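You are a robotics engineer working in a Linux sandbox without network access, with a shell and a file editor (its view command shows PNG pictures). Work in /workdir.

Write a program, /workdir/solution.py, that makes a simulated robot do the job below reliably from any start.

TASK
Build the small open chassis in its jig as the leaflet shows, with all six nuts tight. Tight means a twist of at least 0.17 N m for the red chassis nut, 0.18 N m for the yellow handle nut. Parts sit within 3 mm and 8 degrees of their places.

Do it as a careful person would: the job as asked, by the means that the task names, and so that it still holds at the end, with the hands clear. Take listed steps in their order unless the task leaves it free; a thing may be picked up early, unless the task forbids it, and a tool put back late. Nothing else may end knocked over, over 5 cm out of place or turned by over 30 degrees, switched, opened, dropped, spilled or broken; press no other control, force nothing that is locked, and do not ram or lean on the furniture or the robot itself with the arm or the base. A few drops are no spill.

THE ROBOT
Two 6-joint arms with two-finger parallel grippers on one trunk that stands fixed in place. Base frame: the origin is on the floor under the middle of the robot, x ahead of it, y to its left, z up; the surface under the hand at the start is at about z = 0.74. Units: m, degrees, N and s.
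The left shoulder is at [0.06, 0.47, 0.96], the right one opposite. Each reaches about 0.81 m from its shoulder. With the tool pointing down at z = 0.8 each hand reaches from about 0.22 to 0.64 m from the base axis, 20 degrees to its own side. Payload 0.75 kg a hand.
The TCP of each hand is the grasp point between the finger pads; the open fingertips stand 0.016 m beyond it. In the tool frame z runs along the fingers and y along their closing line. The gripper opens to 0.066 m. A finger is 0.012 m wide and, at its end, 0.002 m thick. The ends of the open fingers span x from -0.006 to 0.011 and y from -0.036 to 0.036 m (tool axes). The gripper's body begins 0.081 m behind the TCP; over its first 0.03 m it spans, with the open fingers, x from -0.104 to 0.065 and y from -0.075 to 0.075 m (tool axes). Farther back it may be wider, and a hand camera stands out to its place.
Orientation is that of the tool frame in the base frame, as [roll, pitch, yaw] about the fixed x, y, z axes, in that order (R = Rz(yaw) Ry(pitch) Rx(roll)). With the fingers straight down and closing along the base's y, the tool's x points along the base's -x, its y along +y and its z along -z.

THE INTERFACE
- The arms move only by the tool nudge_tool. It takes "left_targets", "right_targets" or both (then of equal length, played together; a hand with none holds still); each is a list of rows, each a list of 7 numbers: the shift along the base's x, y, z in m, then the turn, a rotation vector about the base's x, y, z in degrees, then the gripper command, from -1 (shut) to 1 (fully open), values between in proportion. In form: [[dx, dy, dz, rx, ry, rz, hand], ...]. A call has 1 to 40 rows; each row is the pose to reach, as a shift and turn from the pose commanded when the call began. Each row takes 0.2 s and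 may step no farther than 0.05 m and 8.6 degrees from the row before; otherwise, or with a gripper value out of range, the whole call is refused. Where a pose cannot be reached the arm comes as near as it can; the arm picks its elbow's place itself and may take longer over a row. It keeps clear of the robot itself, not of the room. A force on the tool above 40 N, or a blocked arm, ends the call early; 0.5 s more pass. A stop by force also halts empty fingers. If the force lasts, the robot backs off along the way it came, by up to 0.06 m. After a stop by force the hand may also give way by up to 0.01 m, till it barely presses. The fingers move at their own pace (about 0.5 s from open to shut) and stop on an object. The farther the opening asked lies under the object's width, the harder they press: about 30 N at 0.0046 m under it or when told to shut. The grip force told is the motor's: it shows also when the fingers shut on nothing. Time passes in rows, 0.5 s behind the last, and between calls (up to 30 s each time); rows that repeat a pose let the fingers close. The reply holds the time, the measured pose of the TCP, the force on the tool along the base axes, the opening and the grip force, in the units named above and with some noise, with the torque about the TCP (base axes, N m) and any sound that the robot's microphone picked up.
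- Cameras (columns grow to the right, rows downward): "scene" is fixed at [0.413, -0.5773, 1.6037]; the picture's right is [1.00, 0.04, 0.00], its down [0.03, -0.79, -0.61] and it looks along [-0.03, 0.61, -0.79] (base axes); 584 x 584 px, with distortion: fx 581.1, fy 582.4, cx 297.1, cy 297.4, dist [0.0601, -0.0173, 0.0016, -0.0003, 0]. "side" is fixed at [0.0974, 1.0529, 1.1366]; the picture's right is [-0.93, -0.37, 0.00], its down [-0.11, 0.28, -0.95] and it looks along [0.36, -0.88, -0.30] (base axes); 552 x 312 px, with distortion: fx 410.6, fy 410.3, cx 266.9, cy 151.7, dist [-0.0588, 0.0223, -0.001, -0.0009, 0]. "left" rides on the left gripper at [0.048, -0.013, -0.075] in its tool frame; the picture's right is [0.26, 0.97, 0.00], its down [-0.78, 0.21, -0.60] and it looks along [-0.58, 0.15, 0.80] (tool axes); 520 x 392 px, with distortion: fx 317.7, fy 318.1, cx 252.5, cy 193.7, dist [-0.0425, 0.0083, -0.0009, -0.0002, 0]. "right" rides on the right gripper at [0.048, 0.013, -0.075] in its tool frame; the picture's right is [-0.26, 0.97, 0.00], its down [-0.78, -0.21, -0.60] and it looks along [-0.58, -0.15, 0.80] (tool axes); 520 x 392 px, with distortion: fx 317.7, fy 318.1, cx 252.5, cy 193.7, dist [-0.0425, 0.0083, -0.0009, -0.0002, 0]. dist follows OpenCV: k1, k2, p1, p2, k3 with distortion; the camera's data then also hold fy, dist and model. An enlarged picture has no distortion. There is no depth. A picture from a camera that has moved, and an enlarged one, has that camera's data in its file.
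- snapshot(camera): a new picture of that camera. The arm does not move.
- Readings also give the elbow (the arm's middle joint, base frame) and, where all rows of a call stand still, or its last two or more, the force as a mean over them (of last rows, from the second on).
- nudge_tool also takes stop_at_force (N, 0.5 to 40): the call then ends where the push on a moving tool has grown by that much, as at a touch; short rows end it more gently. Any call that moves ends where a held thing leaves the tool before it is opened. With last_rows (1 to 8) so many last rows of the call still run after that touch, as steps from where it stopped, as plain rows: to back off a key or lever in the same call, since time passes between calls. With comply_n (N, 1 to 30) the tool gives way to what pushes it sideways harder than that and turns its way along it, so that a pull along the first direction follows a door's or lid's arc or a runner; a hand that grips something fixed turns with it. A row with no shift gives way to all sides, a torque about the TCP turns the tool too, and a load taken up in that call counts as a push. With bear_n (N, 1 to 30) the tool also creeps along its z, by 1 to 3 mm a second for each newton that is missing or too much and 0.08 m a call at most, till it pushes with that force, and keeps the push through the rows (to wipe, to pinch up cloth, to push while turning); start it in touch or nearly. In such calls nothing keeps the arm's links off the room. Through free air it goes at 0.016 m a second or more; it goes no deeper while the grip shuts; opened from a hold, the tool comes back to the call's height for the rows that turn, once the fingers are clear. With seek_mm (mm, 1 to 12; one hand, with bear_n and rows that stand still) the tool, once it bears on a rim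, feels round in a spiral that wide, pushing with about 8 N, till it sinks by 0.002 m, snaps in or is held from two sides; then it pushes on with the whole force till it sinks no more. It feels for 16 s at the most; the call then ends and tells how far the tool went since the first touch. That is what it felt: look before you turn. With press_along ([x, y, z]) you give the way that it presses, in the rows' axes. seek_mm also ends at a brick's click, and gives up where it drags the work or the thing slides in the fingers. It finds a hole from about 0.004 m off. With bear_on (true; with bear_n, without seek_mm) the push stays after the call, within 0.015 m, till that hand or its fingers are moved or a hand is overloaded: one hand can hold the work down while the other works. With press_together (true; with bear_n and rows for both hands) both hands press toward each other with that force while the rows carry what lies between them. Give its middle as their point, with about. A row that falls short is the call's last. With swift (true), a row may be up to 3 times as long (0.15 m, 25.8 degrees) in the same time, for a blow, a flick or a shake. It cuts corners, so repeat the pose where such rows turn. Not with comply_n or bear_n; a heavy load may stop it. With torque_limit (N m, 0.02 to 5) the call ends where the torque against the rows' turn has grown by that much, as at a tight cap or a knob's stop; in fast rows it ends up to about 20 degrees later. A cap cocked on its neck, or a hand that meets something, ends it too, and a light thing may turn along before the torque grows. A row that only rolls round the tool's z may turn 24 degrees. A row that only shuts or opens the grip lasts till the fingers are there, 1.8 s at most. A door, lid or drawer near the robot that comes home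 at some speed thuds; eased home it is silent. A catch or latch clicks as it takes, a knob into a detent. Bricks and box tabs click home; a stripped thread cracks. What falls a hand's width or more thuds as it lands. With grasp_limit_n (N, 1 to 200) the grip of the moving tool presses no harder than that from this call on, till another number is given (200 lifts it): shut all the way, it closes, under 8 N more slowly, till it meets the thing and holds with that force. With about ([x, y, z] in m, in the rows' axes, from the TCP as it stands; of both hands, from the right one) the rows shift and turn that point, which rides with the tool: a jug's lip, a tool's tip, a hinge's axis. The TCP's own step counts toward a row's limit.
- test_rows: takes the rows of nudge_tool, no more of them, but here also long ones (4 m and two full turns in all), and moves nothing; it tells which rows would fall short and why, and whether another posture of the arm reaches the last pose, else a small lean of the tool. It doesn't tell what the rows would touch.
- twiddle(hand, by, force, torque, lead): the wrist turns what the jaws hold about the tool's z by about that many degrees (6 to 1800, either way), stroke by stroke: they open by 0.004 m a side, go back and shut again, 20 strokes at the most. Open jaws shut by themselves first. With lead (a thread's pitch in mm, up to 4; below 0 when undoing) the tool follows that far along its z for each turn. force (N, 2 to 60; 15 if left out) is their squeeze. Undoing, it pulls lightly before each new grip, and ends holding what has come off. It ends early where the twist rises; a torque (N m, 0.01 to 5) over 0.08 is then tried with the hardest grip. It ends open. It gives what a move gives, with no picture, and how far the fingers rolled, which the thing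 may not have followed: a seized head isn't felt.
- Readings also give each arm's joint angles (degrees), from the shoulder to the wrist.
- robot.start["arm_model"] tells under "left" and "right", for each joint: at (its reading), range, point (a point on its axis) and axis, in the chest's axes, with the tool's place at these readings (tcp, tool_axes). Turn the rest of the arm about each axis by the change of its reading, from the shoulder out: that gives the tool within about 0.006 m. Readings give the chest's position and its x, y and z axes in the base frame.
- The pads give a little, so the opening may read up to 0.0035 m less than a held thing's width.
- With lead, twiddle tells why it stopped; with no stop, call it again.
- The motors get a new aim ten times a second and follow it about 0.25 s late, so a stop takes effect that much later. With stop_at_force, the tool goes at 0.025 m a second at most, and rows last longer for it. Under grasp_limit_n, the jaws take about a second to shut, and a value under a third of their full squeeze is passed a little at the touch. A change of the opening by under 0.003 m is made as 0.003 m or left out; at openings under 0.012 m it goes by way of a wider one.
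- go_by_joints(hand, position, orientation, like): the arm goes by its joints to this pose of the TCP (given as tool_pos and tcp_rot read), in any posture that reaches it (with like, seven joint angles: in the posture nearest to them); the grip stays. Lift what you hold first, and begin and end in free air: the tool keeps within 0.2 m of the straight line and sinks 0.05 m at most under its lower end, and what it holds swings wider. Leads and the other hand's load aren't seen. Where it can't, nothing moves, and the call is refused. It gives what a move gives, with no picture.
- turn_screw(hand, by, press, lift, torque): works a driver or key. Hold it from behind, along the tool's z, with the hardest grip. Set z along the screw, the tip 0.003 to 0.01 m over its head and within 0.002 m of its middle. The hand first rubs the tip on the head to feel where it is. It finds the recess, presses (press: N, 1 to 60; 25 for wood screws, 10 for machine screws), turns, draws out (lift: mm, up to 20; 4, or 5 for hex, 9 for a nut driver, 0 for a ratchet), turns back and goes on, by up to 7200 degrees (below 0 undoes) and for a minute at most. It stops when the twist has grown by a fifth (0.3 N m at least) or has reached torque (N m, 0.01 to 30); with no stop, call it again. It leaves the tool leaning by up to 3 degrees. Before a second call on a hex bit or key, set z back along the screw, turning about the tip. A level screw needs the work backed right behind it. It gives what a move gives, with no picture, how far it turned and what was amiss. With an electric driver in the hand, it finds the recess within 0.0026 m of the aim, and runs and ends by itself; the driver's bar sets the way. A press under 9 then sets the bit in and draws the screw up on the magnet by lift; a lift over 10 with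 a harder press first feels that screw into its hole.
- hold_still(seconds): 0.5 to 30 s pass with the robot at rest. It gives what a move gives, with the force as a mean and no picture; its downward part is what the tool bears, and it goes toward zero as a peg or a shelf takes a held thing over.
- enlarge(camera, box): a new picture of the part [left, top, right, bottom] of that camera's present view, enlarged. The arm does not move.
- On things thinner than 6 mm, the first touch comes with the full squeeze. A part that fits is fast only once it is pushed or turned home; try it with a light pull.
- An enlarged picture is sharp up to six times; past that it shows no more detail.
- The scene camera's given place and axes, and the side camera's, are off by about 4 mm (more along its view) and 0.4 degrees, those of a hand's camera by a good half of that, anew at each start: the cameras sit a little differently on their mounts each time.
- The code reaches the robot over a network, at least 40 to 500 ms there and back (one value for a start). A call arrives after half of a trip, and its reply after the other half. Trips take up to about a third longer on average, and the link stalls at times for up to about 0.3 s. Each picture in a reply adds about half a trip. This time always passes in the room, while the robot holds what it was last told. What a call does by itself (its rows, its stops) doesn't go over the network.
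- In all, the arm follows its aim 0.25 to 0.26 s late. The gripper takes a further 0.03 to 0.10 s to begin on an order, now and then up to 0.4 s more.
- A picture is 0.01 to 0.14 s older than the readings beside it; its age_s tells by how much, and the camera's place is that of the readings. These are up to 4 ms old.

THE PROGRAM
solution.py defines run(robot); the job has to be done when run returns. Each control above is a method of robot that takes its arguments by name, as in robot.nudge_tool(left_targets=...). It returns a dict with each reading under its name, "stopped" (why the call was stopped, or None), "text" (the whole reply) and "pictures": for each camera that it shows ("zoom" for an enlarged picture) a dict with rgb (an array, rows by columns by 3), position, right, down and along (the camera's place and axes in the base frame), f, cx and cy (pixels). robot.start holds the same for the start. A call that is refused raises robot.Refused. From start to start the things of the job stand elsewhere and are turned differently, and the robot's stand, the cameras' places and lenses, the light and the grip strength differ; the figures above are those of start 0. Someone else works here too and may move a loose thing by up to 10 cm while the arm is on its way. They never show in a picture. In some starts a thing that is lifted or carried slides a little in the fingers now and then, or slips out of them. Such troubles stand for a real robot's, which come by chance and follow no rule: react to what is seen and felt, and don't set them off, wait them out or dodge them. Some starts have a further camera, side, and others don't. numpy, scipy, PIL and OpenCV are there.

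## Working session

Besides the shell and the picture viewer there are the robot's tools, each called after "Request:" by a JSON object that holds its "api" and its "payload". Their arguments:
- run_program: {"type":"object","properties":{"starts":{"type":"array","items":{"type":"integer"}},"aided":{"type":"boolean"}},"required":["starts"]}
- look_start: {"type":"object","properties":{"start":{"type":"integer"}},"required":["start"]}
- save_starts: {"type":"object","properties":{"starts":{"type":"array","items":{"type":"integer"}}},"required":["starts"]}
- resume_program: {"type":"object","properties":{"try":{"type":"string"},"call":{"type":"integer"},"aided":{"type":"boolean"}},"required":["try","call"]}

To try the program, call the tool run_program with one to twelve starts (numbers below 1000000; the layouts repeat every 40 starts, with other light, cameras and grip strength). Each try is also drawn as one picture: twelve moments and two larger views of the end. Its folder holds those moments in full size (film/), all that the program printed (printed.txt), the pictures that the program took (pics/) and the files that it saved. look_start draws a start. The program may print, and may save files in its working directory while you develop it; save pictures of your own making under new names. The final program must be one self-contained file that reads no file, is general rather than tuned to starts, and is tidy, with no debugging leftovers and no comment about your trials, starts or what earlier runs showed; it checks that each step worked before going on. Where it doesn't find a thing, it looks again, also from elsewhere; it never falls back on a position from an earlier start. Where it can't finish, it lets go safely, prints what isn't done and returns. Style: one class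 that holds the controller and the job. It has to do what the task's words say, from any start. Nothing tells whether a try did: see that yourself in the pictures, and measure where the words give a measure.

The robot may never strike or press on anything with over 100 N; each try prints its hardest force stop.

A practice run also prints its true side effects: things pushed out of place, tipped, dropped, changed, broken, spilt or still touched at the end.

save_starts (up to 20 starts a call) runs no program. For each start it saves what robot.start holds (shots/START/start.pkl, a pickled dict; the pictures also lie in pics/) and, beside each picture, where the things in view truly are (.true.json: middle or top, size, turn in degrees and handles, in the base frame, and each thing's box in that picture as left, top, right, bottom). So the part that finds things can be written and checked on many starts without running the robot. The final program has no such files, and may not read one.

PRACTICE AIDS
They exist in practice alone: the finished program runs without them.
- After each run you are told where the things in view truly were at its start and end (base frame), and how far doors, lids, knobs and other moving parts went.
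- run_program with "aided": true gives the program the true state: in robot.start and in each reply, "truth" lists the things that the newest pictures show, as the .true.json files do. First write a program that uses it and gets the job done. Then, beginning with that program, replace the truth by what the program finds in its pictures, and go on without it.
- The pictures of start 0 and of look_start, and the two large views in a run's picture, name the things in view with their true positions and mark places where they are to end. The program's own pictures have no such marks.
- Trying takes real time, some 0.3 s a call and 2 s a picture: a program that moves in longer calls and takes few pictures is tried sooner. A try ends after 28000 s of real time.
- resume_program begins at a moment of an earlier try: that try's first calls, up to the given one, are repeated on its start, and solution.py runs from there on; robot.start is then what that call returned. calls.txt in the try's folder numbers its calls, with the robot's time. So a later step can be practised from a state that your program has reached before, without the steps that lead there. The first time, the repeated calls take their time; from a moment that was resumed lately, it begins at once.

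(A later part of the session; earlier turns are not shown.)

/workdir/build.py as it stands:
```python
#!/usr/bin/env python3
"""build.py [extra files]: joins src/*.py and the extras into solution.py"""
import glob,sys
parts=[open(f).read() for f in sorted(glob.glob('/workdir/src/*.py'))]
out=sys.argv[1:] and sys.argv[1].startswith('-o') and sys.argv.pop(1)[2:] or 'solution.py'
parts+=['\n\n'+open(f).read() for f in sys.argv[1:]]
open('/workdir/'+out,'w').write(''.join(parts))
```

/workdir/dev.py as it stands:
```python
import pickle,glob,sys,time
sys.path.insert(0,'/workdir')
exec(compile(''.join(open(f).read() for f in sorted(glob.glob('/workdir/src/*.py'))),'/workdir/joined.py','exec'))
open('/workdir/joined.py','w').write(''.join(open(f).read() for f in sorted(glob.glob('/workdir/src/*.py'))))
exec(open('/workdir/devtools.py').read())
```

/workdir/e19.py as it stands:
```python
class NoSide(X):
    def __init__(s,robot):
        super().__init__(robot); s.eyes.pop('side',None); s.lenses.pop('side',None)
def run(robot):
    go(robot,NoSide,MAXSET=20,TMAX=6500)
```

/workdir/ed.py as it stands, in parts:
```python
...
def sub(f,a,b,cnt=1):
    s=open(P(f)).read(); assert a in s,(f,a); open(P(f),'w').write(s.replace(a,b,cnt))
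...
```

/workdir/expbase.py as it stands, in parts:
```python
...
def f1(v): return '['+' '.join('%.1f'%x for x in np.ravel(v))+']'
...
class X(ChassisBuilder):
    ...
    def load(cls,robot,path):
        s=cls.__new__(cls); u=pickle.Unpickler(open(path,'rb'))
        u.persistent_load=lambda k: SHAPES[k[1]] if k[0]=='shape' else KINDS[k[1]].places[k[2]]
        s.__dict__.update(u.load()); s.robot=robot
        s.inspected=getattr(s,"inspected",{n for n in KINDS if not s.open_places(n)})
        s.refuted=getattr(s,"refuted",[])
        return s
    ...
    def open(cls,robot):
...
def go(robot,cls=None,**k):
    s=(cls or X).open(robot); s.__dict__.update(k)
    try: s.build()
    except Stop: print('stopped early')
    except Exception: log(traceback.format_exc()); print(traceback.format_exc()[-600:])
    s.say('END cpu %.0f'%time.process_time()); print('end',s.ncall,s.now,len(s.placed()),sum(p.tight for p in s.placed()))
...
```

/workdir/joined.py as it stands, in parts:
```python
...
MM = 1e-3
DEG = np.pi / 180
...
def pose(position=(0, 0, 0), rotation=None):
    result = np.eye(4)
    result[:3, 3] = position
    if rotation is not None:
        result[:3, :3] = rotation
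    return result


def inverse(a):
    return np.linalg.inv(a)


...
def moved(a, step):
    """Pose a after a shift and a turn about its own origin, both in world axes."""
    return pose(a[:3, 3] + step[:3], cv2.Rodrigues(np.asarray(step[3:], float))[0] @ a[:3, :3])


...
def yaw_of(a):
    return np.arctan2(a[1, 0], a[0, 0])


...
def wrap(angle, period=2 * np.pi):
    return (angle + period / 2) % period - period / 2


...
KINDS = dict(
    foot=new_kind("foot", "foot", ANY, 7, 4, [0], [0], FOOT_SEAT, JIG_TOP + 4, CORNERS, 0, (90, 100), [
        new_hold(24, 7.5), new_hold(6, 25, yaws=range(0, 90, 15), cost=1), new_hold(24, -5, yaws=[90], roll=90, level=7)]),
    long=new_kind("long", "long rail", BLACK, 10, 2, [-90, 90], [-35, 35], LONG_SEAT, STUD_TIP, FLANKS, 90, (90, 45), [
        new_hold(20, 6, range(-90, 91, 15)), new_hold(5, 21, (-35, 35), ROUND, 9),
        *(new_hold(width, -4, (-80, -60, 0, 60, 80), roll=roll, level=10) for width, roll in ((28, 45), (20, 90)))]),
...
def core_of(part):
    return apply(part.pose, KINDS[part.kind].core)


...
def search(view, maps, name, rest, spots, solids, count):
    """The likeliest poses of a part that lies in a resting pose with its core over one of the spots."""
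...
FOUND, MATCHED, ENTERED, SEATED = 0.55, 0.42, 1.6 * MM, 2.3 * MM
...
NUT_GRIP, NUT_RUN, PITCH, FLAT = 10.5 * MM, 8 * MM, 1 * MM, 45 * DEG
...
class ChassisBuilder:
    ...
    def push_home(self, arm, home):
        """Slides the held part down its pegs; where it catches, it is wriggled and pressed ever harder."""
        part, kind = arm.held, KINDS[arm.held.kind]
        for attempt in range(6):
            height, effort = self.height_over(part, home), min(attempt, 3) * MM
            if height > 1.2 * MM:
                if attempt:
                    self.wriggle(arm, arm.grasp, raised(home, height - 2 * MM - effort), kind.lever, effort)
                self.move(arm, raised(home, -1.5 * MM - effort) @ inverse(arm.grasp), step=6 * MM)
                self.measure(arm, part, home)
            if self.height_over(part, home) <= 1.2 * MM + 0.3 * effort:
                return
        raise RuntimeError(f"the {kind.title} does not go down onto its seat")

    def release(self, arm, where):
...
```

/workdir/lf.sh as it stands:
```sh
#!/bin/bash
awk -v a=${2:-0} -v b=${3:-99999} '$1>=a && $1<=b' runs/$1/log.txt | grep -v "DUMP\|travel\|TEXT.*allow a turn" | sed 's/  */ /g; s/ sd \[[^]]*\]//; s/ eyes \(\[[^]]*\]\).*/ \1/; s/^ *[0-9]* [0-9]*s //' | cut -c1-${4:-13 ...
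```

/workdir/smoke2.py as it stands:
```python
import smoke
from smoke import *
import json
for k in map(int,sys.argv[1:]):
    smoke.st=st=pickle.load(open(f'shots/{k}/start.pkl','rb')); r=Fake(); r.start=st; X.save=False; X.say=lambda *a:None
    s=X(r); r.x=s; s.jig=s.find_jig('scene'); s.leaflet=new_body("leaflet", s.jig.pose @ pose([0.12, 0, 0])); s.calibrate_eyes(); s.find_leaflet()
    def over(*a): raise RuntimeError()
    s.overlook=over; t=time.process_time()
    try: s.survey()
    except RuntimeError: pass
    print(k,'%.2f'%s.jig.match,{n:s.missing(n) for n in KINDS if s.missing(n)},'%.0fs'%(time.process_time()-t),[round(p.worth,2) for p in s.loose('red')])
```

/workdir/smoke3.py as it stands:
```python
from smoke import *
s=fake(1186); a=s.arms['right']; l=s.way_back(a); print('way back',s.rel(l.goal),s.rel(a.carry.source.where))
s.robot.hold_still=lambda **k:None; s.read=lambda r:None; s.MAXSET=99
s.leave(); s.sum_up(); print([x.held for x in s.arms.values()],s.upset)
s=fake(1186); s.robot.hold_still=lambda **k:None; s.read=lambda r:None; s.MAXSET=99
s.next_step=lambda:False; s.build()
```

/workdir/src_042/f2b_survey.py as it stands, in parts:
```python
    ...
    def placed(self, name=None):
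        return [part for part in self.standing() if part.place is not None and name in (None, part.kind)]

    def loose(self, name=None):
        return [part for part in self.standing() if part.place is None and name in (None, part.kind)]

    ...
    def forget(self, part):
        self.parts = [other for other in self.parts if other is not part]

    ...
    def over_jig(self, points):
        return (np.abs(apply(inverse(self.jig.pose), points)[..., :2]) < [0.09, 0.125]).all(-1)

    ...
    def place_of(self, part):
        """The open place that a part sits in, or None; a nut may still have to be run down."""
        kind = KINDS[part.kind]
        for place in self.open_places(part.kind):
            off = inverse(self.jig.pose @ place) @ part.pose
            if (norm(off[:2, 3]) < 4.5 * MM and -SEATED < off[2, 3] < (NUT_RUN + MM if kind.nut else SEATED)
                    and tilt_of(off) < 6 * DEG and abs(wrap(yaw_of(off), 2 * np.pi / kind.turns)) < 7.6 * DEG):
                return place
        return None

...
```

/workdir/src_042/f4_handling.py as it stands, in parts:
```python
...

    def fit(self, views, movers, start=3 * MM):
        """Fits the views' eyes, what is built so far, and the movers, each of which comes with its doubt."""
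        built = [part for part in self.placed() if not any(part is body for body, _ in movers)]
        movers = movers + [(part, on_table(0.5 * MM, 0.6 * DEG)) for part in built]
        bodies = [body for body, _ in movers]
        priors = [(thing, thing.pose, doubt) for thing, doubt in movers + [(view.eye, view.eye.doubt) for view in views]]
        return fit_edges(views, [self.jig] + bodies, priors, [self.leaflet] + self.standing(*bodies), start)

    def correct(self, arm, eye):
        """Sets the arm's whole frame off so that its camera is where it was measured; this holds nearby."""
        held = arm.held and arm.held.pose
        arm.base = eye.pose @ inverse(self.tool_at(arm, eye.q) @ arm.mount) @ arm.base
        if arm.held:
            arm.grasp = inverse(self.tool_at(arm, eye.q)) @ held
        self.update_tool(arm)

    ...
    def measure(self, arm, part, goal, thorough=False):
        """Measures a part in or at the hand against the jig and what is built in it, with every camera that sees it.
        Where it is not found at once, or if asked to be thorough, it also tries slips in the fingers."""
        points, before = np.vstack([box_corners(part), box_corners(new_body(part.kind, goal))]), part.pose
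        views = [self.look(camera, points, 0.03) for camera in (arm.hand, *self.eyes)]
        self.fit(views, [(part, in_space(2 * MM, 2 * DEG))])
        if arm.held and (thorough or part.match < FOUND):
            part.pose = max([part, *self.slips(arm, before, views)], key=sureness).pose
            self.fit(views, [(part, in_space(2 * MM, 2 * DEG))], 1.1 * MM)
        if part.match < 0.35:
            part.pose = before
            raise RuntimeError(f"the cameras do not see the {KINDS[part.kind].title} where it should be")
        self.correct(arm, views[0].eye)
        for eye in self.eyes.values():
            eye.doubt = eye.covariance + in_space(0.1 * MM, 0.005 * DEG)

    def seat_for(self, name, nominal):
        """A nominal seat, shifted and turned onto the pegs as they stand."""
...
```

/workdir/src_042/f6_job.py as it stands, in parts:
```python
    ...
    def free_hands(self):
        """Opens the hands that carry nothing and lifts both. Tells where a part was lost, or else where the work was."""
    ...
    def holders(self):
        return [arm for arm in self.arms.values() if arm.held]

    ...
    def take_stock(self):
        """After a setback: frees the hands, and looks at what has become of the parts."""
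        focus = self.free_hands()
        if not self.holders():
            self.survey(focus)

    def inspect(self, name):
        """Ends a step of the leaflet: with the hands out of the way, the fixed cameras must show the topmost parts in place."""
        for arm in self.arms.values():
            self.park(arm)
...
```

```bash
cd /workdir && rm -f fits_*.pkl && cat > y2.py <<'EOF'
import glob,re,numpy as np
def vec(s): return np.array(s.split(),float)
for run in ('041','043'):
    rows={'end':[], 'rel':[]}
    for d in sorted(glob.glob(f'runs/{run}_*')):
        L=[l for l in open(d+'/log.txt') if 'TEXT' not in l and 'felt' not in l]
        for k,l in enumerate(L):
            tag='end' if ('TIGHT' in l or 'not come tight' in l) else 'rel' if re.search(r'DELIVERED (red|yellow).*True|nut has not stayed',l) else None
            if tag and 'measured' in L[k-1]:
                m=vec(re.search(r'\[(.*?)\]',L[k-1])[1]); sd=vec(re.search(r'sd \[(.*?)\]',L[k-2])[1])
                rows[tag].append((d[-3:],L[k-1].split()[3],m,sd,L[k-2].split()[2],'PULLED True' in L[k-3]))
    for tag,R in rows.items():
        for kind in('red','yellow'):
            z=np.array([r[2][2] for r in R if r[1]==kind]); lat=np.array([np.hypot(*r[2][:2]) for r in R if r[1]==kind]); sd=np.array([r[3][2] for r in R if r[1]==kind])
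            print(run,tag,kind,len(z),'z',np.percentile(z,[0,10,50,90,100]).round(1),'lat',np.percentile(lat,[50,90,100]).round(1),'sdz',np.percentile(sd,[50,90,100]).round(1))
        for r in R:
            if (abs(r[2][2])>1.1 if tag=='end' else abs(r[2][2]-6.3)>1.6): print('    ',r[0],r[1],r[4],r[2][:5],r[3][:3],r[5])
EOF
python3 y2.py
```

```text
041 end red 48 z [0.  0.1 0.3 0.4 0.6] lat [0.2 0.4 1. ] sdz [0.1 0.1 0.1]
041 end yellow 24 z [0.2 0.3 0.4 0.6 0.6] lat [0.8 1.  1.4] sdz [0.1 0.1 0.1]
041 rel red 48 z [5.7 6.  6.2 6.4 6.6] lat [0.4 0.7 1.5] sdz [0.1 0.1 0.1]
041 rel yellow 24 z [6.2 6.2 6.4 6.4 6.5] lat [0.2 0.5 0.6] sdz [0.1 0.1 0.2]
043 end red 33 z [-1.8  0.3  0.6  1.2  2.8] lat [0.4 1.1 3.6] sdz [0.1 0.4 0.6]
043 end yellow 18 z [0.3 0.4 1.  1.4 1.7] lat [1.2 1.7 1.9] sdz [0.2 0.2 0.3]
     247 red fit83 [-0.   1.4  1.8  0.2  0.3] [0.2 0.5 0.3] True
     247 red fit86 [-0.2  3.6  2.8  0.2  0.7] [0.2 0.5 0.3] True
     250 red fit90 [-0.  -0.6  1.2  0.8 -0.2] [0.1 0.2 0.2] True
     250 yellow fit189 [-0.8 -1.1  1.2  0.8 -0.1] [0.1 0.1 0.1] True
     250 yellow fit207 [ 0.3 -1.9  1.3  0.2  0.1] [0.1 0.2 0.1] True
     250 yellow fit210 [ 0.4 -1.9  1.5  0.4 -0.2] [0.1 0.2 0.2] True
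     253 yellow fit231 [-0.8 -0.   1.4 -0.3  0.7] [0.3 0.2 0.3] True
     256 red fit92 [-0.4 -0.2  1.4 -0.7  0.3] [0.2 0.2 0.4] True
     256 yellow fit190 [ 0.3 -1.6  1.7  0.2 -0.2] [0.1 0.2 0.2] True
     256 yellow fit193 [ 0.3 -1.3  1.3  0.2 -0.1] [0.1 0.2 0.3] True
     275 red fit111 [ 2.6 -1.  -1.8  0.5  0.1] [0.3 0.3 0.6] False
043 rel red 31 z [5.9 6.  6.5 7.6 9.9] lat [0.5 1.3 2.1] sdz [0.1 0.4 0.6]
043 rel yellow 14 z [6.  6.  6.6 7.3 7.6] lat [0.6 1.3 2.2] sdz [0.1 0.4 0.4]
     250 red fit71 [-0.8 -0.6  8.2  0.  -0. ] [0.2 0.2 0.3] False
     275 red fit100 [-0.7  2.   9.9 -1.2  1.1] [0.3 0.4 0.5] False
```

```bash
cd /workdir && cat > y3.py <<'EOF'
from ed import *
sub('src/f4_handling.py','''    def fit(self, views, movers, start=3 * MM):
        """Fits the views' eyes, what is built so far, and the movers, each of which comes with its doubt."""
        built = [part for part in self.placed() if not any(part is body for body, _ in movers)]
''','''    def within_play(self, part):
        """A placed part's pose as last measured, but no farther from its place than its pocket or its pegs allow."""
        place, play = self.jig.pose @ part.place, np.repeat([MM, MM / max(KINDS[part.kind].lever, 15 * MM)], 3)
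        off = np.r_[(part.pose - place)[:2, 3], 0, 0, 0, wrap(yaw_of(part.pose) - yaw_of(place), np.pi / 2)]
        return moved(part.pose, np.clip(off, -play, play) - off)

    def fit(self, views, movers, start=3 * MM):
        """Fits the views' eyes, what is built so far, and the movers, each of which comes with its doubt."""
        built = [part for part in self.placed() if not any(part is body for body, _ in movers)]
        for part in built:
            part.pose = self.within_play(part)
''')
sub('src/f4_handling.py','''        Where it is not found at once, or if asked to be thorough, it also tries slips in the fingers."""
''','''        Where it is not found at once, or if asked to be thorough, it also tries slips in the fingers.
        A nut that is let go is on its stud, which helps to tell how far off it is if only one camera sees it."""
''')
sub('src/f4_handling.py','''where it should be")
        self.correct(arm, views[0].eye)
''','''where it should be")
        if KINDS[part.kind].nut and not arm.held:
            gain = part.covariance[:3, :2] @ inverse(part.covariance[:2, :2] + np.eye(2) * (0.25 * MM) ** 2)
            part.pose = pose(gain @ (goal - part.pose)[:2, 3]) @ part.pose
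        self.correct(arm, views[0].eye)
''')
sub('src/f2b_survey.py','(NUT_RUN + MM if kind.nut else SEATED)','(kind.depth - ENTERED if kind.nut else SEATED)')
sub('src/f6_job.py','''        """After a setback: frees the hands, and looks at what has become of the parts."""
        focus = self.free_hands()
        if not self.holders():
''','''        """After a setback: frees the hands, and looks at what has become of the parts.
        A nut that seemed loose on the jig is looked for anew, since it must not be pulled at if it is on its thread."""
        focus = self.free_hands()
        if not self.holders():
            for part in self.loose():
                if KINDS[part.kind].nut and self.over_jig(core_of(part)):
                    self.forget(part)
''')
EOF
cat ed.py; python3 y3.py; diff -r src src_042 | grep -c '^[<>]'; export OMP_NUM_THREADS=1; (python3 smoke.py 2>&1 | tail -4 | cut -c1-200) & (python3 smoke3.py 2>&1 | tail -4 | cut -c1-200); wait
```

```text
def P(f): return '/workdir/src/'+f+('' if f.endswith('.py') else '.py')
def sub(f,a,b,cnt=1):
    s=open(P(f)).read(); assert a in s,(f,a); open(P(f),'w').write(s.replace(a,b,cnt))
def cut(f,a,b,new):
    s=open(P(f)).read(); i=s.index(a); j=s.index(b,i) if b else len(s); open(P(f),'w').write(s[:i]+new+s[j:])
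0
1190  2044s SETBACK RuntimeError("the hand's camera does not see the red nut") < leave:2312 put_down:1987 locate:1842
1190 2044s the hand's camera does not see the red nut
1190  2044s   travel right [-60.0 -35.0 125.0 0.0 80.0 0.0] [0.0 0.0 0.0 0.0 0.0 0.0] 0.2s
Not done: 1 x red nut not in place; 2 x board carrier not in place; 2 x upright not in place; 1 x handle not in place; 2 x yellow nut not in place
1174  2001s INSPECT red 2
RuntimeError a part is no longer in its place
  76   250s   travel left [-46.0 25.6 61.6 8.1 101.4 42.4] [0.0 0.0 0.0 0.0 0.0 0.0] 0.1s
RuntimeError enough [('upright', False), ('foot', True), ('foot', True), ('foot', True), ('foot', True), ('long', True), ('long', True)]
Traceback (most recent call last):
  File "/workdir/y3.py", line 2, in <module>
    sub('src/f4_handling.py','''    def fit(self, views, movers, start=3 * MM):
    ~~~^^^^^^^^^^^^^^^^^^^^^^^^^^^^^^^^^^^^^^^^^^^^^^^^^^^^^^^^^^^^^^^^^^^^^^^^
            """Fits the views' eyes, what is built so far, and the movers, each of which comes with its doubt."""
            ^^^^^^^^^^^^^^^^^^^^^^^^^^^^^^^^^^^^^^^^^^^^^^^^^^^^^^^^^^^^^^^^^^^^^^^^^^^^^^^^^^^^^^^^^^^^^^^^^^^^^
    ...<11 lines>...
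                part.pose = self.within_play(part)
                ^^^^^^^^^^^^^^^^^^^^^^^^^^^^^^^^^^
    ''')
    ^^^^
  File "/workdir/ed.py", line 3, in sub
    s=open(P(f)).read(); assert a in s,(f,a); open(P(f),'w').write(s.replace(a,b,cnt))
      ~~~~^^^^^^
FileNotFoundError: [Errno 2] No such file or directory: '/workdir/src/src/f4_handling.py'
```

```bash
cd /workdir && sed -i "s#'src/#'#" y3.py && python3 y3.py; diff -r src src_042 | grep -c '^[<>]'; export OMP_NUM_THREADS=1; (python3 smoke.py 2>&1 | grep -c Traceback;  python3 smoke2.py 21 2>&1 | tail -2 | cut -c1-200) & (python3 smoke3.py 2>&1 | tail -2 | cut -c1-200); wait; grep -n "^98[0-5] \|^104[7-9] " runs/043_start275/calls.txt | cut -c1-120
```

```text
22
1190  2044s   travel right [-60.0 -35.0 125.0 0.0 80.0 0.0] [0.0 0.0 0.0 0.0 0.0 0.0] 0.2s
Not done: 1 x red nut not in place; 2 x board carrier not in place; 2 x upright not in place; 1 x handle not in place; 2 x yellow nut not in place
0
21 0.32 {'foot': 2, 'cross': 2, 'upright': 1} 21s [np.float64(0.76), np.float64(0.76), np.float64(0.74), np.float64(0.72)]
980:980 1987.3 s nudge_tool
981:981 1990.0 s nudge_tool
982:982 1990.4 s enlarge
983:983 1992.5 s nudge_tool
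984:984 1993.7 s nudge_tool
985:985 1995.9 s nudge_tool
1047:1047 2123.3 s nudge_tool
1048:1048 2123.7 s enlarge
1049:1049 2124.2 s enlarge
```

```bash
cd /workdir && grep " 2000.[5-9] s\| 2130.[1-5] s" runs/043_start275/calls.txt; cat > e20.py <<'EOF'
def run(robot):
    go(robot,MAXSET=4,TMAX=3300,until='red')
EOF
python3 build.py devtools.py expbase.py e20.py && python3 -c "import solution" && echo ok
```

```text
988 2000.7 s hold_still
1054 2130.3 s hold_still
ok
```

```bash
cd /workdir && sed -i 's/3300/2550/' e20.py && python3 build.py devtools.py expbase.py e20.py && python3 -c "import solution" && echo ok
```

```text
ok
```

Request:
{"api": "resume_program", "payload": {"try": "043_start275", "call": 988}}

```text
start 275: the program ran to its end; ended at 2551 s after 270 calls; force stops 0; side effects: fr nut3 is still touched; picture: runs/045_start275/film.png
truly, at the start (base frame, m): chassis foot middle [0.329, 0.001, 0.773], turned 77.0 degrees; chassis foot middle [0.573, 0.292, 0.773], turned -64.0 degrees; chassis foot middle [0.302, 0.161, 0.773], turned 115.0 degrees; chassis foot middle [0.302, -0.201, 0.773], turned 161.0 degrees; long black rail middle [0.482, 0.222, 0.755], turned -7.0 degrees; black cross rail middle [0.548, 0.348, 0.791], turned -6.0 degrees; silver upright middle [0.389, 0.36, 0.77], turned -45.0 degrees; blue board carrier middle [0.389, -0.243, 0.748], turned -94.0 degrees; long black rail middle [0.427, 0.275, 0.755], turned -2.0 degrees; black cross rail middle [0.627, 0.398, 0.791], turned -6.0 degrees; silver upright middle [0.323, 0.367, 0.77], turned -81.0 degrees; blue board carrier middle [0.626, -0.337, 0.748], turned 132.0 degrees; orange carrying handle middle [0.476, -0.129, 0.758], turned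 8.0 degrees; red chassis nut middle [0.45, -0.375, 0.747], turned -66.0 degrees; red chassis nut middle [0.585, -0.224, 0.747], turned 139.0 degrees; red chassis nut middle [0.448, -0.256, 0.747], turned 132.0 degrees
truly, at the end (base frame, m): chassis foot middle [0.54, -0.04, 0.781], turned 89.0 degrees; chassis foot middle [0.42, 0.14, 0.781], turned 0.0 degrees; chassis foot middle [0.54, 0.14, 0.781], turned 178.0 degrees; chassis foot middle [0.42, -0.04, 0.781], turned 180.0 degrees; long black rail middle [0.54, 0.05, 0.778], turned -90.0 degrees; black cross rail middle [0.481, -0.041, 0.834], turned -179.0 degrees; silver upright middle [0.389, 0.36, 0.77], turned -45.0 degrees; blue board carrier middle [0.389, -0.243, 0.748], turned -94.0 degrees; long black rail middle [0.421, 0.049, 0.778], turned -90.0 degrees; black cross rail middle [0.48, 0.14, 0.835], turned 0.0 degrees; silver upright middle [0.323, 0.367, 0.77], turned -81.0 degrees; blue board carrier middle [0.626, -0.337, 0.748], turned 132.0 degrees; orange carrying handle middle [0.476, -0.129, 0.758], turned 8.0 degrees; red chassis nut middle [0.45, -0.375, 0.747], turned -66.0 degrees; red chassis nut middle [0.54, -0.04, 0.81], turned 137.0 degrees; red chassis nut middle [0.448, -0.256, 0.747], turned 132.0 degrees
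1053 2148s the red nut does not go down onto its seat
stopped early
end 1252 2550.8 10 1
```

```bash
cd /workdir; ./lf.sh 045_start275 983 1130 140 | grep -v "^settle\|^wriggled\|^felt" | head -60; python3 - <<'EOF'
from dbg import *
import glob
f=sorted(glob.glob('runs/045_start275/state_*'),key=lambda f:int(f.split('_')[-3]))
print([x.split('/')[-1] for x in f])
s=X.load(Record(),f[1])
for p in s.placed(): print(p.kind,f1(p.place[:2,3]/MM),f1((p.pose-s.jig.pose@p.place)[:2,3]/MM),'%.1f'%(wrap(yaw_of(inverse(s.jig.pose)@p.pose),np.pi/2)/DEG))
EOF
```

```text
fit88 red m=0.70 n=90 d [-1.2 0.7 0.7 -0.4 0.7 -0.1] [0.65, 0.5]
measured red [0.2 0.1 25.7 -0.4 0.7 0.0] F [1.7 -2.7 3.6] gap 22.1
fit89 red m=0.69 n=88 d [-0.7 0.3 1.6 -0.2 0.2 -0.0] [0.65, 0.52]
measured red [0.4 0.3 18.4 0.0 1.1 -0.1] F [3.0 -2.3 -2.2] gap 22.1
fit90 red m=0.69 n=86 d [-0.1 0.2 0.1 0.4 0.5 -0.0] [0.66, 0.5]
measured red [1.6 -0.5 15.4 0.3 1.3 -0.1] F [-7.4 5.5 5.1] gap 22.1
fit91 red m=0.68 n=86 d [0.1 0.6 0.6 -0.0 0.5 -0.1] [0.65, 0.46]
measured red [1.1 0.1 23.6 0.1 2.0 -0.3] F [1.7 -1.9 -7.4] gap 22.1
fit92 red m=0.69 n=87 d [-0.1 -0.2 -0.3 -0.1 -0.1 -0.0] [0.67, 0.45]
measured red [1.6 -0.6 17.4 -0.0 1.9 -0.2] F [-9.8 6.5 0.7] gap 22.1
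fit93 red m=0.69 n=86 d [-0.1 0.1 0.0 0.8 0.7 0.0] [0.66, 0.52]
measured red [1.6 -0.1 16.6 -0.2 1.0 0.1] F [-9.2 5.3 -1.8] gap 21.8
fit94 red m=0.68 n=85 d [0.2 -0.2 -0.1 0.3 0.2 -0.1] [0.66, 0.52]
measured red [1.6 -0.5 15.6 -0.1 1.2 0.1] F [-6.8 4.6 6.1] gap 21.8
fit95 red m=0.68 n=83 d [-0.0 0.7 -0.8 1.5 1.2 0.2] [0.64, 0.44]
measured red [0.3 -0.6 8.9 1.3 1.0 0.3] F [15.7 -10.7 -1.9] gap 21.4
fit96 red m=0.68 n=83 d [-0.1 0.2 0.1 1.4 1.0 0.2] [0.65, 0.5]
measured red [-0.2 -0.2 2.5 1.2 0.8 0.3] F [14.5 -9.9 0.0] gap 21.4
fit97 red m=0.66 n=83 d [-0.4 0.9 0.2 1.1 0.8 0.2] [0.65, 0.48]
measured red [-0.2 0.1 2.8 0.9 0.8 0.3] F [-15.1 10.4 3.7] gap 21.4
fit98 red m=0.69 n=85 d [-0.2 0.3 -0.3 2.0 1.6 0.1] [0.65, 0.48]
measured red [0.4 -0.4 2.5 1.8 1.3 0.3] F [-2.7 1.8 10.5] gap 21.4
fit99 red m=0.70 n=87 d [-0.2 0.9 -0.2 2.4 2.1 0.2] [0.66, 0.46]
measured red [1.2 -0.6 2.2 2.0 1.7 0.7] F [0.1 -0.2 11.1] gap 21.4
fit100 red m=0.70 n=88 d [-0.5 0.9 0.2 2.4 1.9 0.1] [0.65, 0.37]
measured red [1.1 -0.3 2.1 1.8 1.6 0.4] F [0.3 -0.9 9.1] gap 21.4
fit101 red m=0.71 n=90 d [-0.5 1.0 0.5 2.7 1.3 0.1] [0.63, 0.42]
measured red [0.4 -0.3 2.4 2.2 1.0 0.6] F [0.4 0.4 9.2] gap 21.4
SETBACK RuntimeError('the red nut does not go down onto its seat') < build:2313 next_step:2454 next_step:2278 deliver:2417 deliver:1989 inse
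fit102 red m=0.72 n=89 d [0.4 -1.4 -0.2 -0.8 -0.2 -0.0] [0.65, 0.65]
fit103 red m=0.72 n=89 d [-0.0 -0.3 -0.2 -0.1 0.0 -0.0] [0.65, 0.64]
measured red [0.6 -4.7 23.9 -0.2 -1.2 1.3] F [2.1 -1.7 3.8] gap 21.4
fit104 red m=0.72 n=92 d [0.2 0.6 0.3 0.0 0.2 0.2] [0.63, 0.69]
measured red [1.3 -0.5 18.6 1.0 -1.5 0.6] F [-0.3 -0.8 -2.4] gap 21.4
fit105 red m=0.72 n=92 d [-0.3 1.2 0.5 -0.1 -0.1 0.1] [0.58, 0.7]
measured red [-1.1 1.5 10.5 0.8 -0.5 1.2] F [-9.2 5.7 3.6] gap 21.4
fit106 red m=0.72 n=90 d [-0.1 0.4 0.3 -0.1 0.1 0.1] [0.6, 0.68]
measured red [0.1 1.4 0.7 -0.1 0.4 0.4] F [-14.2 8.3 4.7] gap 21.4
fit107 red m=0.65 n=116 d [-0.2 1.4 1.8 -0.2 0.5 -0.5] [0.62, 0.67]
measured red [0.1 0.3 7.0 -0.2 0.5 -0.5] F [12.7 -7.0 -5.2] gap 30.3
DELIVERED red [60.1 90.0 69.5 0.0 0.0 -30.5] True
STROKES left lean 10 -62 45
fit108 red m=0.68 n=120 d [-0.4 0.8 0.9 0.1 0.6 -0.3] [0.66, 0.62]
measured red [-0.2 0.3 7.5 0.1 0.6 -0.8] F [1.6 0.0 3.5] gap 30.3
fit109 red m=0.62 n=111 d [0.3 0.1 -0.4 0.0 -0.5 0.5] [0.59, 0.56]
measured red [0.1 0.2 6.9 0.1 0.1 -0.3] F [19.3 -12.5 -4.3] gap 30.3
['state_984_2002.1_-60.pkl', 'state_1054_2150.8_-33.pkl', 'state_1056_2155.7_-34.pkl', 'state_1081_2186.0_-29.pkl']
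foot [60.0 -90.0] [0.1 -0.7] 1.3
foot [60.0 90.0] [1.0 0.1] -1.9
foot [-60.0 -90.0] [-0.4 -0.0] 0.1
foot [-60.0 90.0] [0.8 0.4] 0.7
long [60.0 0.0] [1.1 -0.2] -0.3
long [-60.0 0.0] [-0.0 -0.2] -0.1
cross [0.0 -90.0] [0.2 0.9] 0.0
cross [0.0 90.0] [1.9 -0.9] -0.4
red [60.0 -90.0] [-0.6 0.1] -3.8
```

```bash
cd /workdir && grep -c "nut does not go down" runs/0[234]*/log.txt | grep -v ":0"; echo; grep -h "SETBACK" runs/0{38,39,40,41}*/log.txt | sed "s/.*SETBACK //; s/ < .*//; s/row [0-9]*//; s/(left hand)\|(right hand)//" | cut -c1-90 | sort | uniq -c | sort -rn | head -30
```

```text
runs/045_start275/log.txt:1

     20 RuntimeError('the left hand is held up on its way')
     10 RuntimeError('stopped in  : the held thing left the tool; the commanded pose is now the me
      7 RuntimeError('the right arm finds no clear way')
      5 RuntimeError("the hand's camera does not see the red nut")
      4 RuntimeError('the right hand is held up on its way')
      3 RuntimeError("the hand's camera does not see the long rail")
      2 RuntimeError('the red nut has not come tight')
      2 RuntimeError('the long rail does not enter its place')
      2 RuntimeError('the foot is not where it was')
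      2 RuntimeError('the foot has left the left hand')
      1 RuntimeError('the long rail is not where it was')
      1 RuntimeError('the long rail does not go down onto its seat')
      1 RuntimeError('the foot has left the right hand')
      1 RuntimeError('the fingers have slipped off the red nut')
      1 RuntimeError('the board carrier is not where it was')
      1 RuntimeError('a board carrier is not to be found')
      1 RuntimeError("the hand's camera does not see the foot")
      1 RuntimeError("the hand's camera does not see the board carrier")grep: runs/039*/log.txt: No such file or directory
```

```bash
cd /workdir && python3 - <<'EOF'
from ed import *
sub('f4_handling','''        """Slides the held part down its pegs; where it catches, it is wriggled and pressed ever harder."""
''','''        """Slides the held part down its pegs; where it catches, it is wriggled and pressed ever harder.
        A nut that goes no farther may have caught its thread, so it stays there to be turned."""
''')
sub('f4_handling','''        raise RuntimeError(f"the {kind.title} does not go down onto its seat")
''','''        if not kind.nut:
            raise RuntimeError(f"the {kind.title} does not go down onto its seat")
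''')
EOF
export OMP_NUM_THREADS=1; (python3 smoke.py 2>&1 | grep -c Traceback) & (python3 smoke3.py 2>&1 | grep -c Traceback); wait; python3 build.py devtools.py expbase.py e19.py && python3 -c "import solution" && echo ok
```

```text
0
0
ok
```

Request:
{"api": "run_program", "payload": {"starts": [275,247,250,256]}}

```text
start 275: the program ran to its end; ended at 4598 s after 1965 calls; force stops 0; side effects: none; picture: runs/046_start275/film.png
truly, at the start (base frame, m): chassis foot middle [0.329, 0.001, 0.773], turned 77.0 degrees; chassis foot middle [0.573, 0.292, 0.773], turned -64.0 degrees; chassis foot middle [0.302, 0.161, 0.773], turned 115.0 degrees; chassis foot middle [0.302, -0.201, 0.773], turned 161.0 degrees; long black rail middle [0.482, 0.222, 0.755], turned -7.0 degrees; black cross rail middle [0.548, 0.348, 0.791], turned -6.0 degrees; silver upright middle [0.389, 0.36, 0.77], turned -45.0 degrees; blue board carrier middle [0.389, -0.243, 0.748], turned -94.0 degrees; long black rail middle [0.427, 0.275, 0.755], turned -2.0 degrees; black cross rail middle [0.627, 0.398, 0.791], turned -6.0 degrees; silver upright middle [0.323, 0.367, 0.77], turned -81.0 degrees; blue board carrier middle [0.626, -0.337, 0.748], turned 132.0 degrees; orange carrying handle middle [0.476, -0.129, 0.758], turned 8.0 degrees; red chassis nut middle [0.45, -0.375, 0.747], turned -66.0 degrees; red chassis nut middle [0.585, -0.224, 0.747], turned 139.0 degrees; red chassis nut middle [0.448, -0.256, 0.747], turned 132.0 degrees
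truly, at the end (base frame, m): chassis foot middle [0.54, -0.04, 0.781], turned 89.0 degrees; chassis foot middle [0.42, 0.14, 0.781], turned -92.0 degrees; chassis foot middle [0.54, 0.14, 0.781], turned 178.0 degrees; chassis foot middle [0.42, -0.04, 0.781], turned 178.0 degrees; long black rail middle [0.54, 0.05, 0.778], turned -90.0 degrees; black cross rail middle [0.48, 0.14, 0.834], turned 0.0 degrees; silver upright middle [0.389, 0.36, 0.77], turned -45.0 degrees; blue board carrier middle [0.389, -0.243, 0.748], turned -94.0 degrees; long black rail middle [0.421, 0.05, 0.778], turned -90.0 degrees; black cross rail middle [0.481, -0.04, 0.834], turned 180.0 degrees; silver upright middle [0.323, 0.367, 0.77], turned -81.0 degrees; blue board carrier middle [0.626, -0.337, 0.748], turned 132.0 degrees; orange carrying handle middle [0.476, -0.129, 0.758], turned 8.0 degrees; red chassis nut middle [0.42, 0.14, 0.81], turned 4.0 degrees; red chassis nut middle [0.54, -0.04, 0.81], turned 150.0 degrees; red chassis nut middle [0.54, 0.14, 0.81], turned 144.0 degrees
1238 2401s the red nut has not come tight
1294 2504s the red nut has not come tight
1528 3000s stopped in row 17 (left hand): the held thing left the tool; the commanded pose is now the measured one
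1552 3062s stopped in row 21 (left hand): the held thing left the tool; the commanded pose is now the measured one
1576 3125s the fingers have slipped off the red nut
1599 3189s stopped in row 21 (left hand): the held thing left the tool; the commanded pose is now the measured one
1623 3252s stopped in row 21 (left hand): the held thing left the tool; the commanded pose is now the measured one
1660 3368s stopped in row 6 (left hand): the held thing left the tool; the commanded pose is now the measured one
1696 3488s stopped in row 17 (left hand): the held thing left the tool; the commanded pose is now the measured one
1737 3628s stopped in row 11 (left hand): the held thing left the tool; the commanded pose is now the measured one
1782 3800s stopped in row 7 (left hand): the held thing left the tool; the commanded pose is now the measured one
1839 4060s stopped in row 11 (left hand): the held thing left the tool; the commanded pose is now the measured one
1873 4183s the red nut is not where it was
1904 4314s the red nut is not where it was
Not done: 2 x board carrier not in place; 2 x upright not in place; 1 x handle not in place; 2 x yellow nut not in place; red nut not tight
end 1950 4597.6 12 3

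start 247: the program ran to its end; ended at 3420 s after 2044 calls; force stops 0; side effects: none; picture: runs/046_start247/film.png
truly, at the start (base frame, m): chassis foot middle [0.479, 0.255, 0.773], turned 34.0 degrees; chassis foot middle [0.311, 0.329, 0.773], turned -6.0 degrees; chassis foot middle [0.531, -0.331, 0.773], turned -115.0 degrees; chassis foot middle [0.316, -0.042, 0.773], turned 12.0 degrees; long black rail middle [0.374, 0.107, 0.755], turned 18.0 degrees; black cross rail middle [0.633, 0.24, 0.791], turned 7.0 degrees; silver upright middle [0.416, 0.303, 0.77], turned 53.0 degrees; blue board carrier middle [0.443, -0.27, 0.748], turned -8.0 degrees; long black rail middle [0.437, 0.176, 0.755], turned -1.0 degrees; black cross rail middle [0.62, 0.319, 0.791], turned -29.0 degrees; silver upright middle [0.345, 0.24, 0.77], turned 25.0 degrees; blue board carrier middle [0.504, -0.451, 0.748], turned -101.0 degrees; orange carrying handle middle [0.46, -0.222, 0.758], turned 0.0 degrees; red chassis nut middle [0.308, -0.122, 0.747], turned 15.0 degrees; red chassis nut middle [0.323, -0.304, 0.747], turned 49.0 degrees; red chassis nut middle [0.645, -0.343, 0.747], turned 92.0 degrees
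truly, at the end (base frame, m): chassis foot middle [0.54, 0.04, 0.781], turned -1.0 degrees; chassis foot middle [0.42, 0.04, 0.781], turned -92.0 degrees; chassis foot middle [0.42, -0.14, 0.781], turned -92.0 degrees; chassis foot middle [0.54, -0.14, 0.781], turned -92.0 degrees; long black rail middle [0.54, -0.051, 0.778], turned 90.0 degrees; black cross rail middle [0.48, -0.141, 0.834], turned -180.0 degrees; silver upright middle [0.481, -0.14, 0.833], turned 0.0 degrees; blue board carrier middle [0.481, -0.015, 0.791], turned 0.0 degrees; long black rail middle [0.42, -0.051, 0.778], turned -90.0 degrees; black cross rail middle [0.48, 0.039, 0.834], turned 0.0 degrees; silver upright middle [0.48, 0.039, 0.833], turned 0.0 degrees; blue board carrier middle [0.48, -0.085, 0.791], turned -180.0 degrees; orange carrying handle middle [0.481, -0.05, 0.881], turned 90.0 degrees; red chassis nut middle [0.54, 0.04, 0.81], turned -3.0 degrees; red chassis nut middle [0.42, -0.14, 0.81], turned 12.0 degrees; red chassis nut middle [0.42, 0.04, 0.81], turned 112.0 degrees
305 548s the long rail has not stayed in its place
The chassis is built and its six nuts are tight.
end 2042 3419.8 19 6

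start 250: the program ran to its end; ended at 3987 s after 1929 calls; force stops 0; side effects: none; picture: runs/046_start250/film.png
truly, at the start (base frame, m): chassis foot middle [0.328, 0.405, 0.773], turned -133.0 degrees; chassis foot middle [0.261, 0.15, 0.773], turned 6.0 degrees; chassis foot middle [0.253, -0.162, 0.773], turned -170.0 degrees; chassis foot middle [0.311, -0.158, 0.773], turned -24.0 degrees; long black rail middle [0.386, 0.286, 0.755], turned -3.0 degrees; black cross rail middle [0.512, 0.391, 0.791], turned 0.0 degrees; silver upright middle [0.23, 0.391, 0.77], turned 61.0 degrees; blue board carrier middle [0.434, -0.13, 0.748], turned -5.0 degrees; long black rail middle [0.408, 0.342, 0.755], turned 3.0 degrees; black cross rail middle [0.465, 0.452, 0.791], turned 2.0 degrees; silver upright middle [0.352, 0.571, 0.77], turned 77.0 degrees; blue board carrier middle [0.461, -0.189, 0.748], turned 11.0 degrees; orange carrying handle middle [0.333, -0.028, 0.758], turned 169.0 degrees; red chassis nut middle [0.45, -0.303, 0.747], turned 113.0 degrees; red chassis nut middle [0.399, -0.276, 0.747], turned 20.0 degrees; red chassis nut middle [0.634, -0.161, 0.747], turned 40.0 degrees
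truly, at the end (base frame, m): chassis foot middle [0.37, 0.01, 0.781], turned 178.0 degrees; chassis foot middle [0.49, 0.01, 0.781], turned 88.0 degrees; chassis foot middle [0.37, 0.19, 0.781], turned -92.0 degrees; chassis foot middle [0.49, 0.19, 0.781], turned -2.0 degrees; long black rail middle [0.49, 0.099, 0.778], turned -90.0 degrees; black cross rail middle [0.43, 0.189, 0.834], turned 0.0 degrees; silver upright middle [0.431, 0.189, 0.833], turned 90.0 degrees; blue board carrier middle [0.431, 0.065, 0.791], turned 0.0 degrees; long black rail middle [0.37, 0.099, 0.778], turned -90.0 degrees; black cross rail middle [0.429, 0.01, 0.834], turned 0.0 degrees; silver upright middle [0.43, 0.009, 0.833], turned 0.0 degrees; blue board carrier middle [0.43, 0.134, 0.791], turned 179.0 degrees; orange carrying handle middle [0.43, 0.099, 0.881], turned 90.0 degrees; red chassis nut middle [0.37, 0.01, 0.81], turned 109.0 degrees; red chassis nut middle [0.49, 0.19, 0.81], turned 64.0 degrees; red chassis nut middle [0.37, 0.19, 0.81], turned 58.0 degrees
224 475s the hand's camera does not see the long rail
The chassis is built and its six nuts are tight.
end 1927 3986.8 19 6

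start 256: the program ran to its end; ended at 3964 s after 1955 calls; force stops 0; side effects: none; picture: runs/046_start256/film.png
truly, at the start (base frame, m): chassis foot middle [0.252, 0.395, 0.773], turned -59.0 degrees; chassis foot middle [0.305, 0.225, 0.773], turned -66.0 degrees; chassis foot middle [0.277, -0.189, 0.773], turned 127.0 degrees; chassis foot middle [0.243, -0.075, 0.773], turned 64.0 degrees; long black rail middle [0.384, 0.285, 0.755], turned 0.0 degrees; black cross rail middle [0.492, 0.399, 0.791], turned -9.0 degrees; silver upright middle [0.377, 0.523, 0.77], turned 28.0 degrees; blue board carrier middle [0.437, -0.134, 0.748], turned 4.0 degrees; long black rail middle [0.318, 0.339, 0.755], turned -173.0 degrees; black cross rail middle [0.543, 0.467, 0.791], turned -13.0 degrees; silver upright middle [0.258, 0.515, 0.77], turned -20.0 degrees; blue board carrier middle [0.482, -0.208, 0.748], turned 2.0 degrees; orange carrying handle middle [0.405, -0.056, 0.758], turned -14.0 degrees; red chassis nut middle [0.332, -0.182, 0.747], turned -31.0 degrees; red chassis nut middle [0.389, -0.257, 0.747], turned -39.0 degrees; red chassis nut middle [0.276, -0.314, 0.747], turned -77.0 degrees
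truly, at the end (base frame, m): chassis foot middle [0.49, 0.19, 0.781], turned -92.0 degrees; chassis foot middle [0.49, 0.01, 0.781], turned -92.0 degrees; chassis foot middle [0.37, 0.01, 0.781], turned 178.0 degrees; chassis foot middle [0.37, 0.19, 0.781], turned 178.0 degrees; long black rail middle [0.491, 0.099, 0.778], turned -90.0 degrees; black cross rail middle [0.429, 0.01, 0.834], turned 0.0 degrees; silver upright middle [0.43, 0.009, 0.833], turned -90.0 degrees; blue board carrier middle [0.431, 0.065, 0.791], turned 0.0 degrees; long black rail middle [0.37, 0.099, 0.778], turned 90.0 degrees; black cross rail middle [0.43, 0.189, 0.834], turned 0.0 degrees; silver upright middle [0.431, 0.189, 0.833], turned 0.0 degrees; blue board carrier middle [0.43, 0.135, 0.791], turned 180.0 degrees; orange carrying handle middle [0.431, 0.099, 0.881], turned -90.0 degrees; red chassis nut middle [0.49, 0.19, 0.81], turned -50.0 degrees; red chassis nut middle [0.49, 0.01, 0.81], turned 12.0 degrees; red chassis nut middle [0.37, 0.01, 0.81], turned -69.0 degrees
277 557s the hand's camera does not see the long rail
1915 3858s the yellow nut has not come tight
The chassis is built and its six nuts are tight.
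end 1952 3963.6 19 6
```

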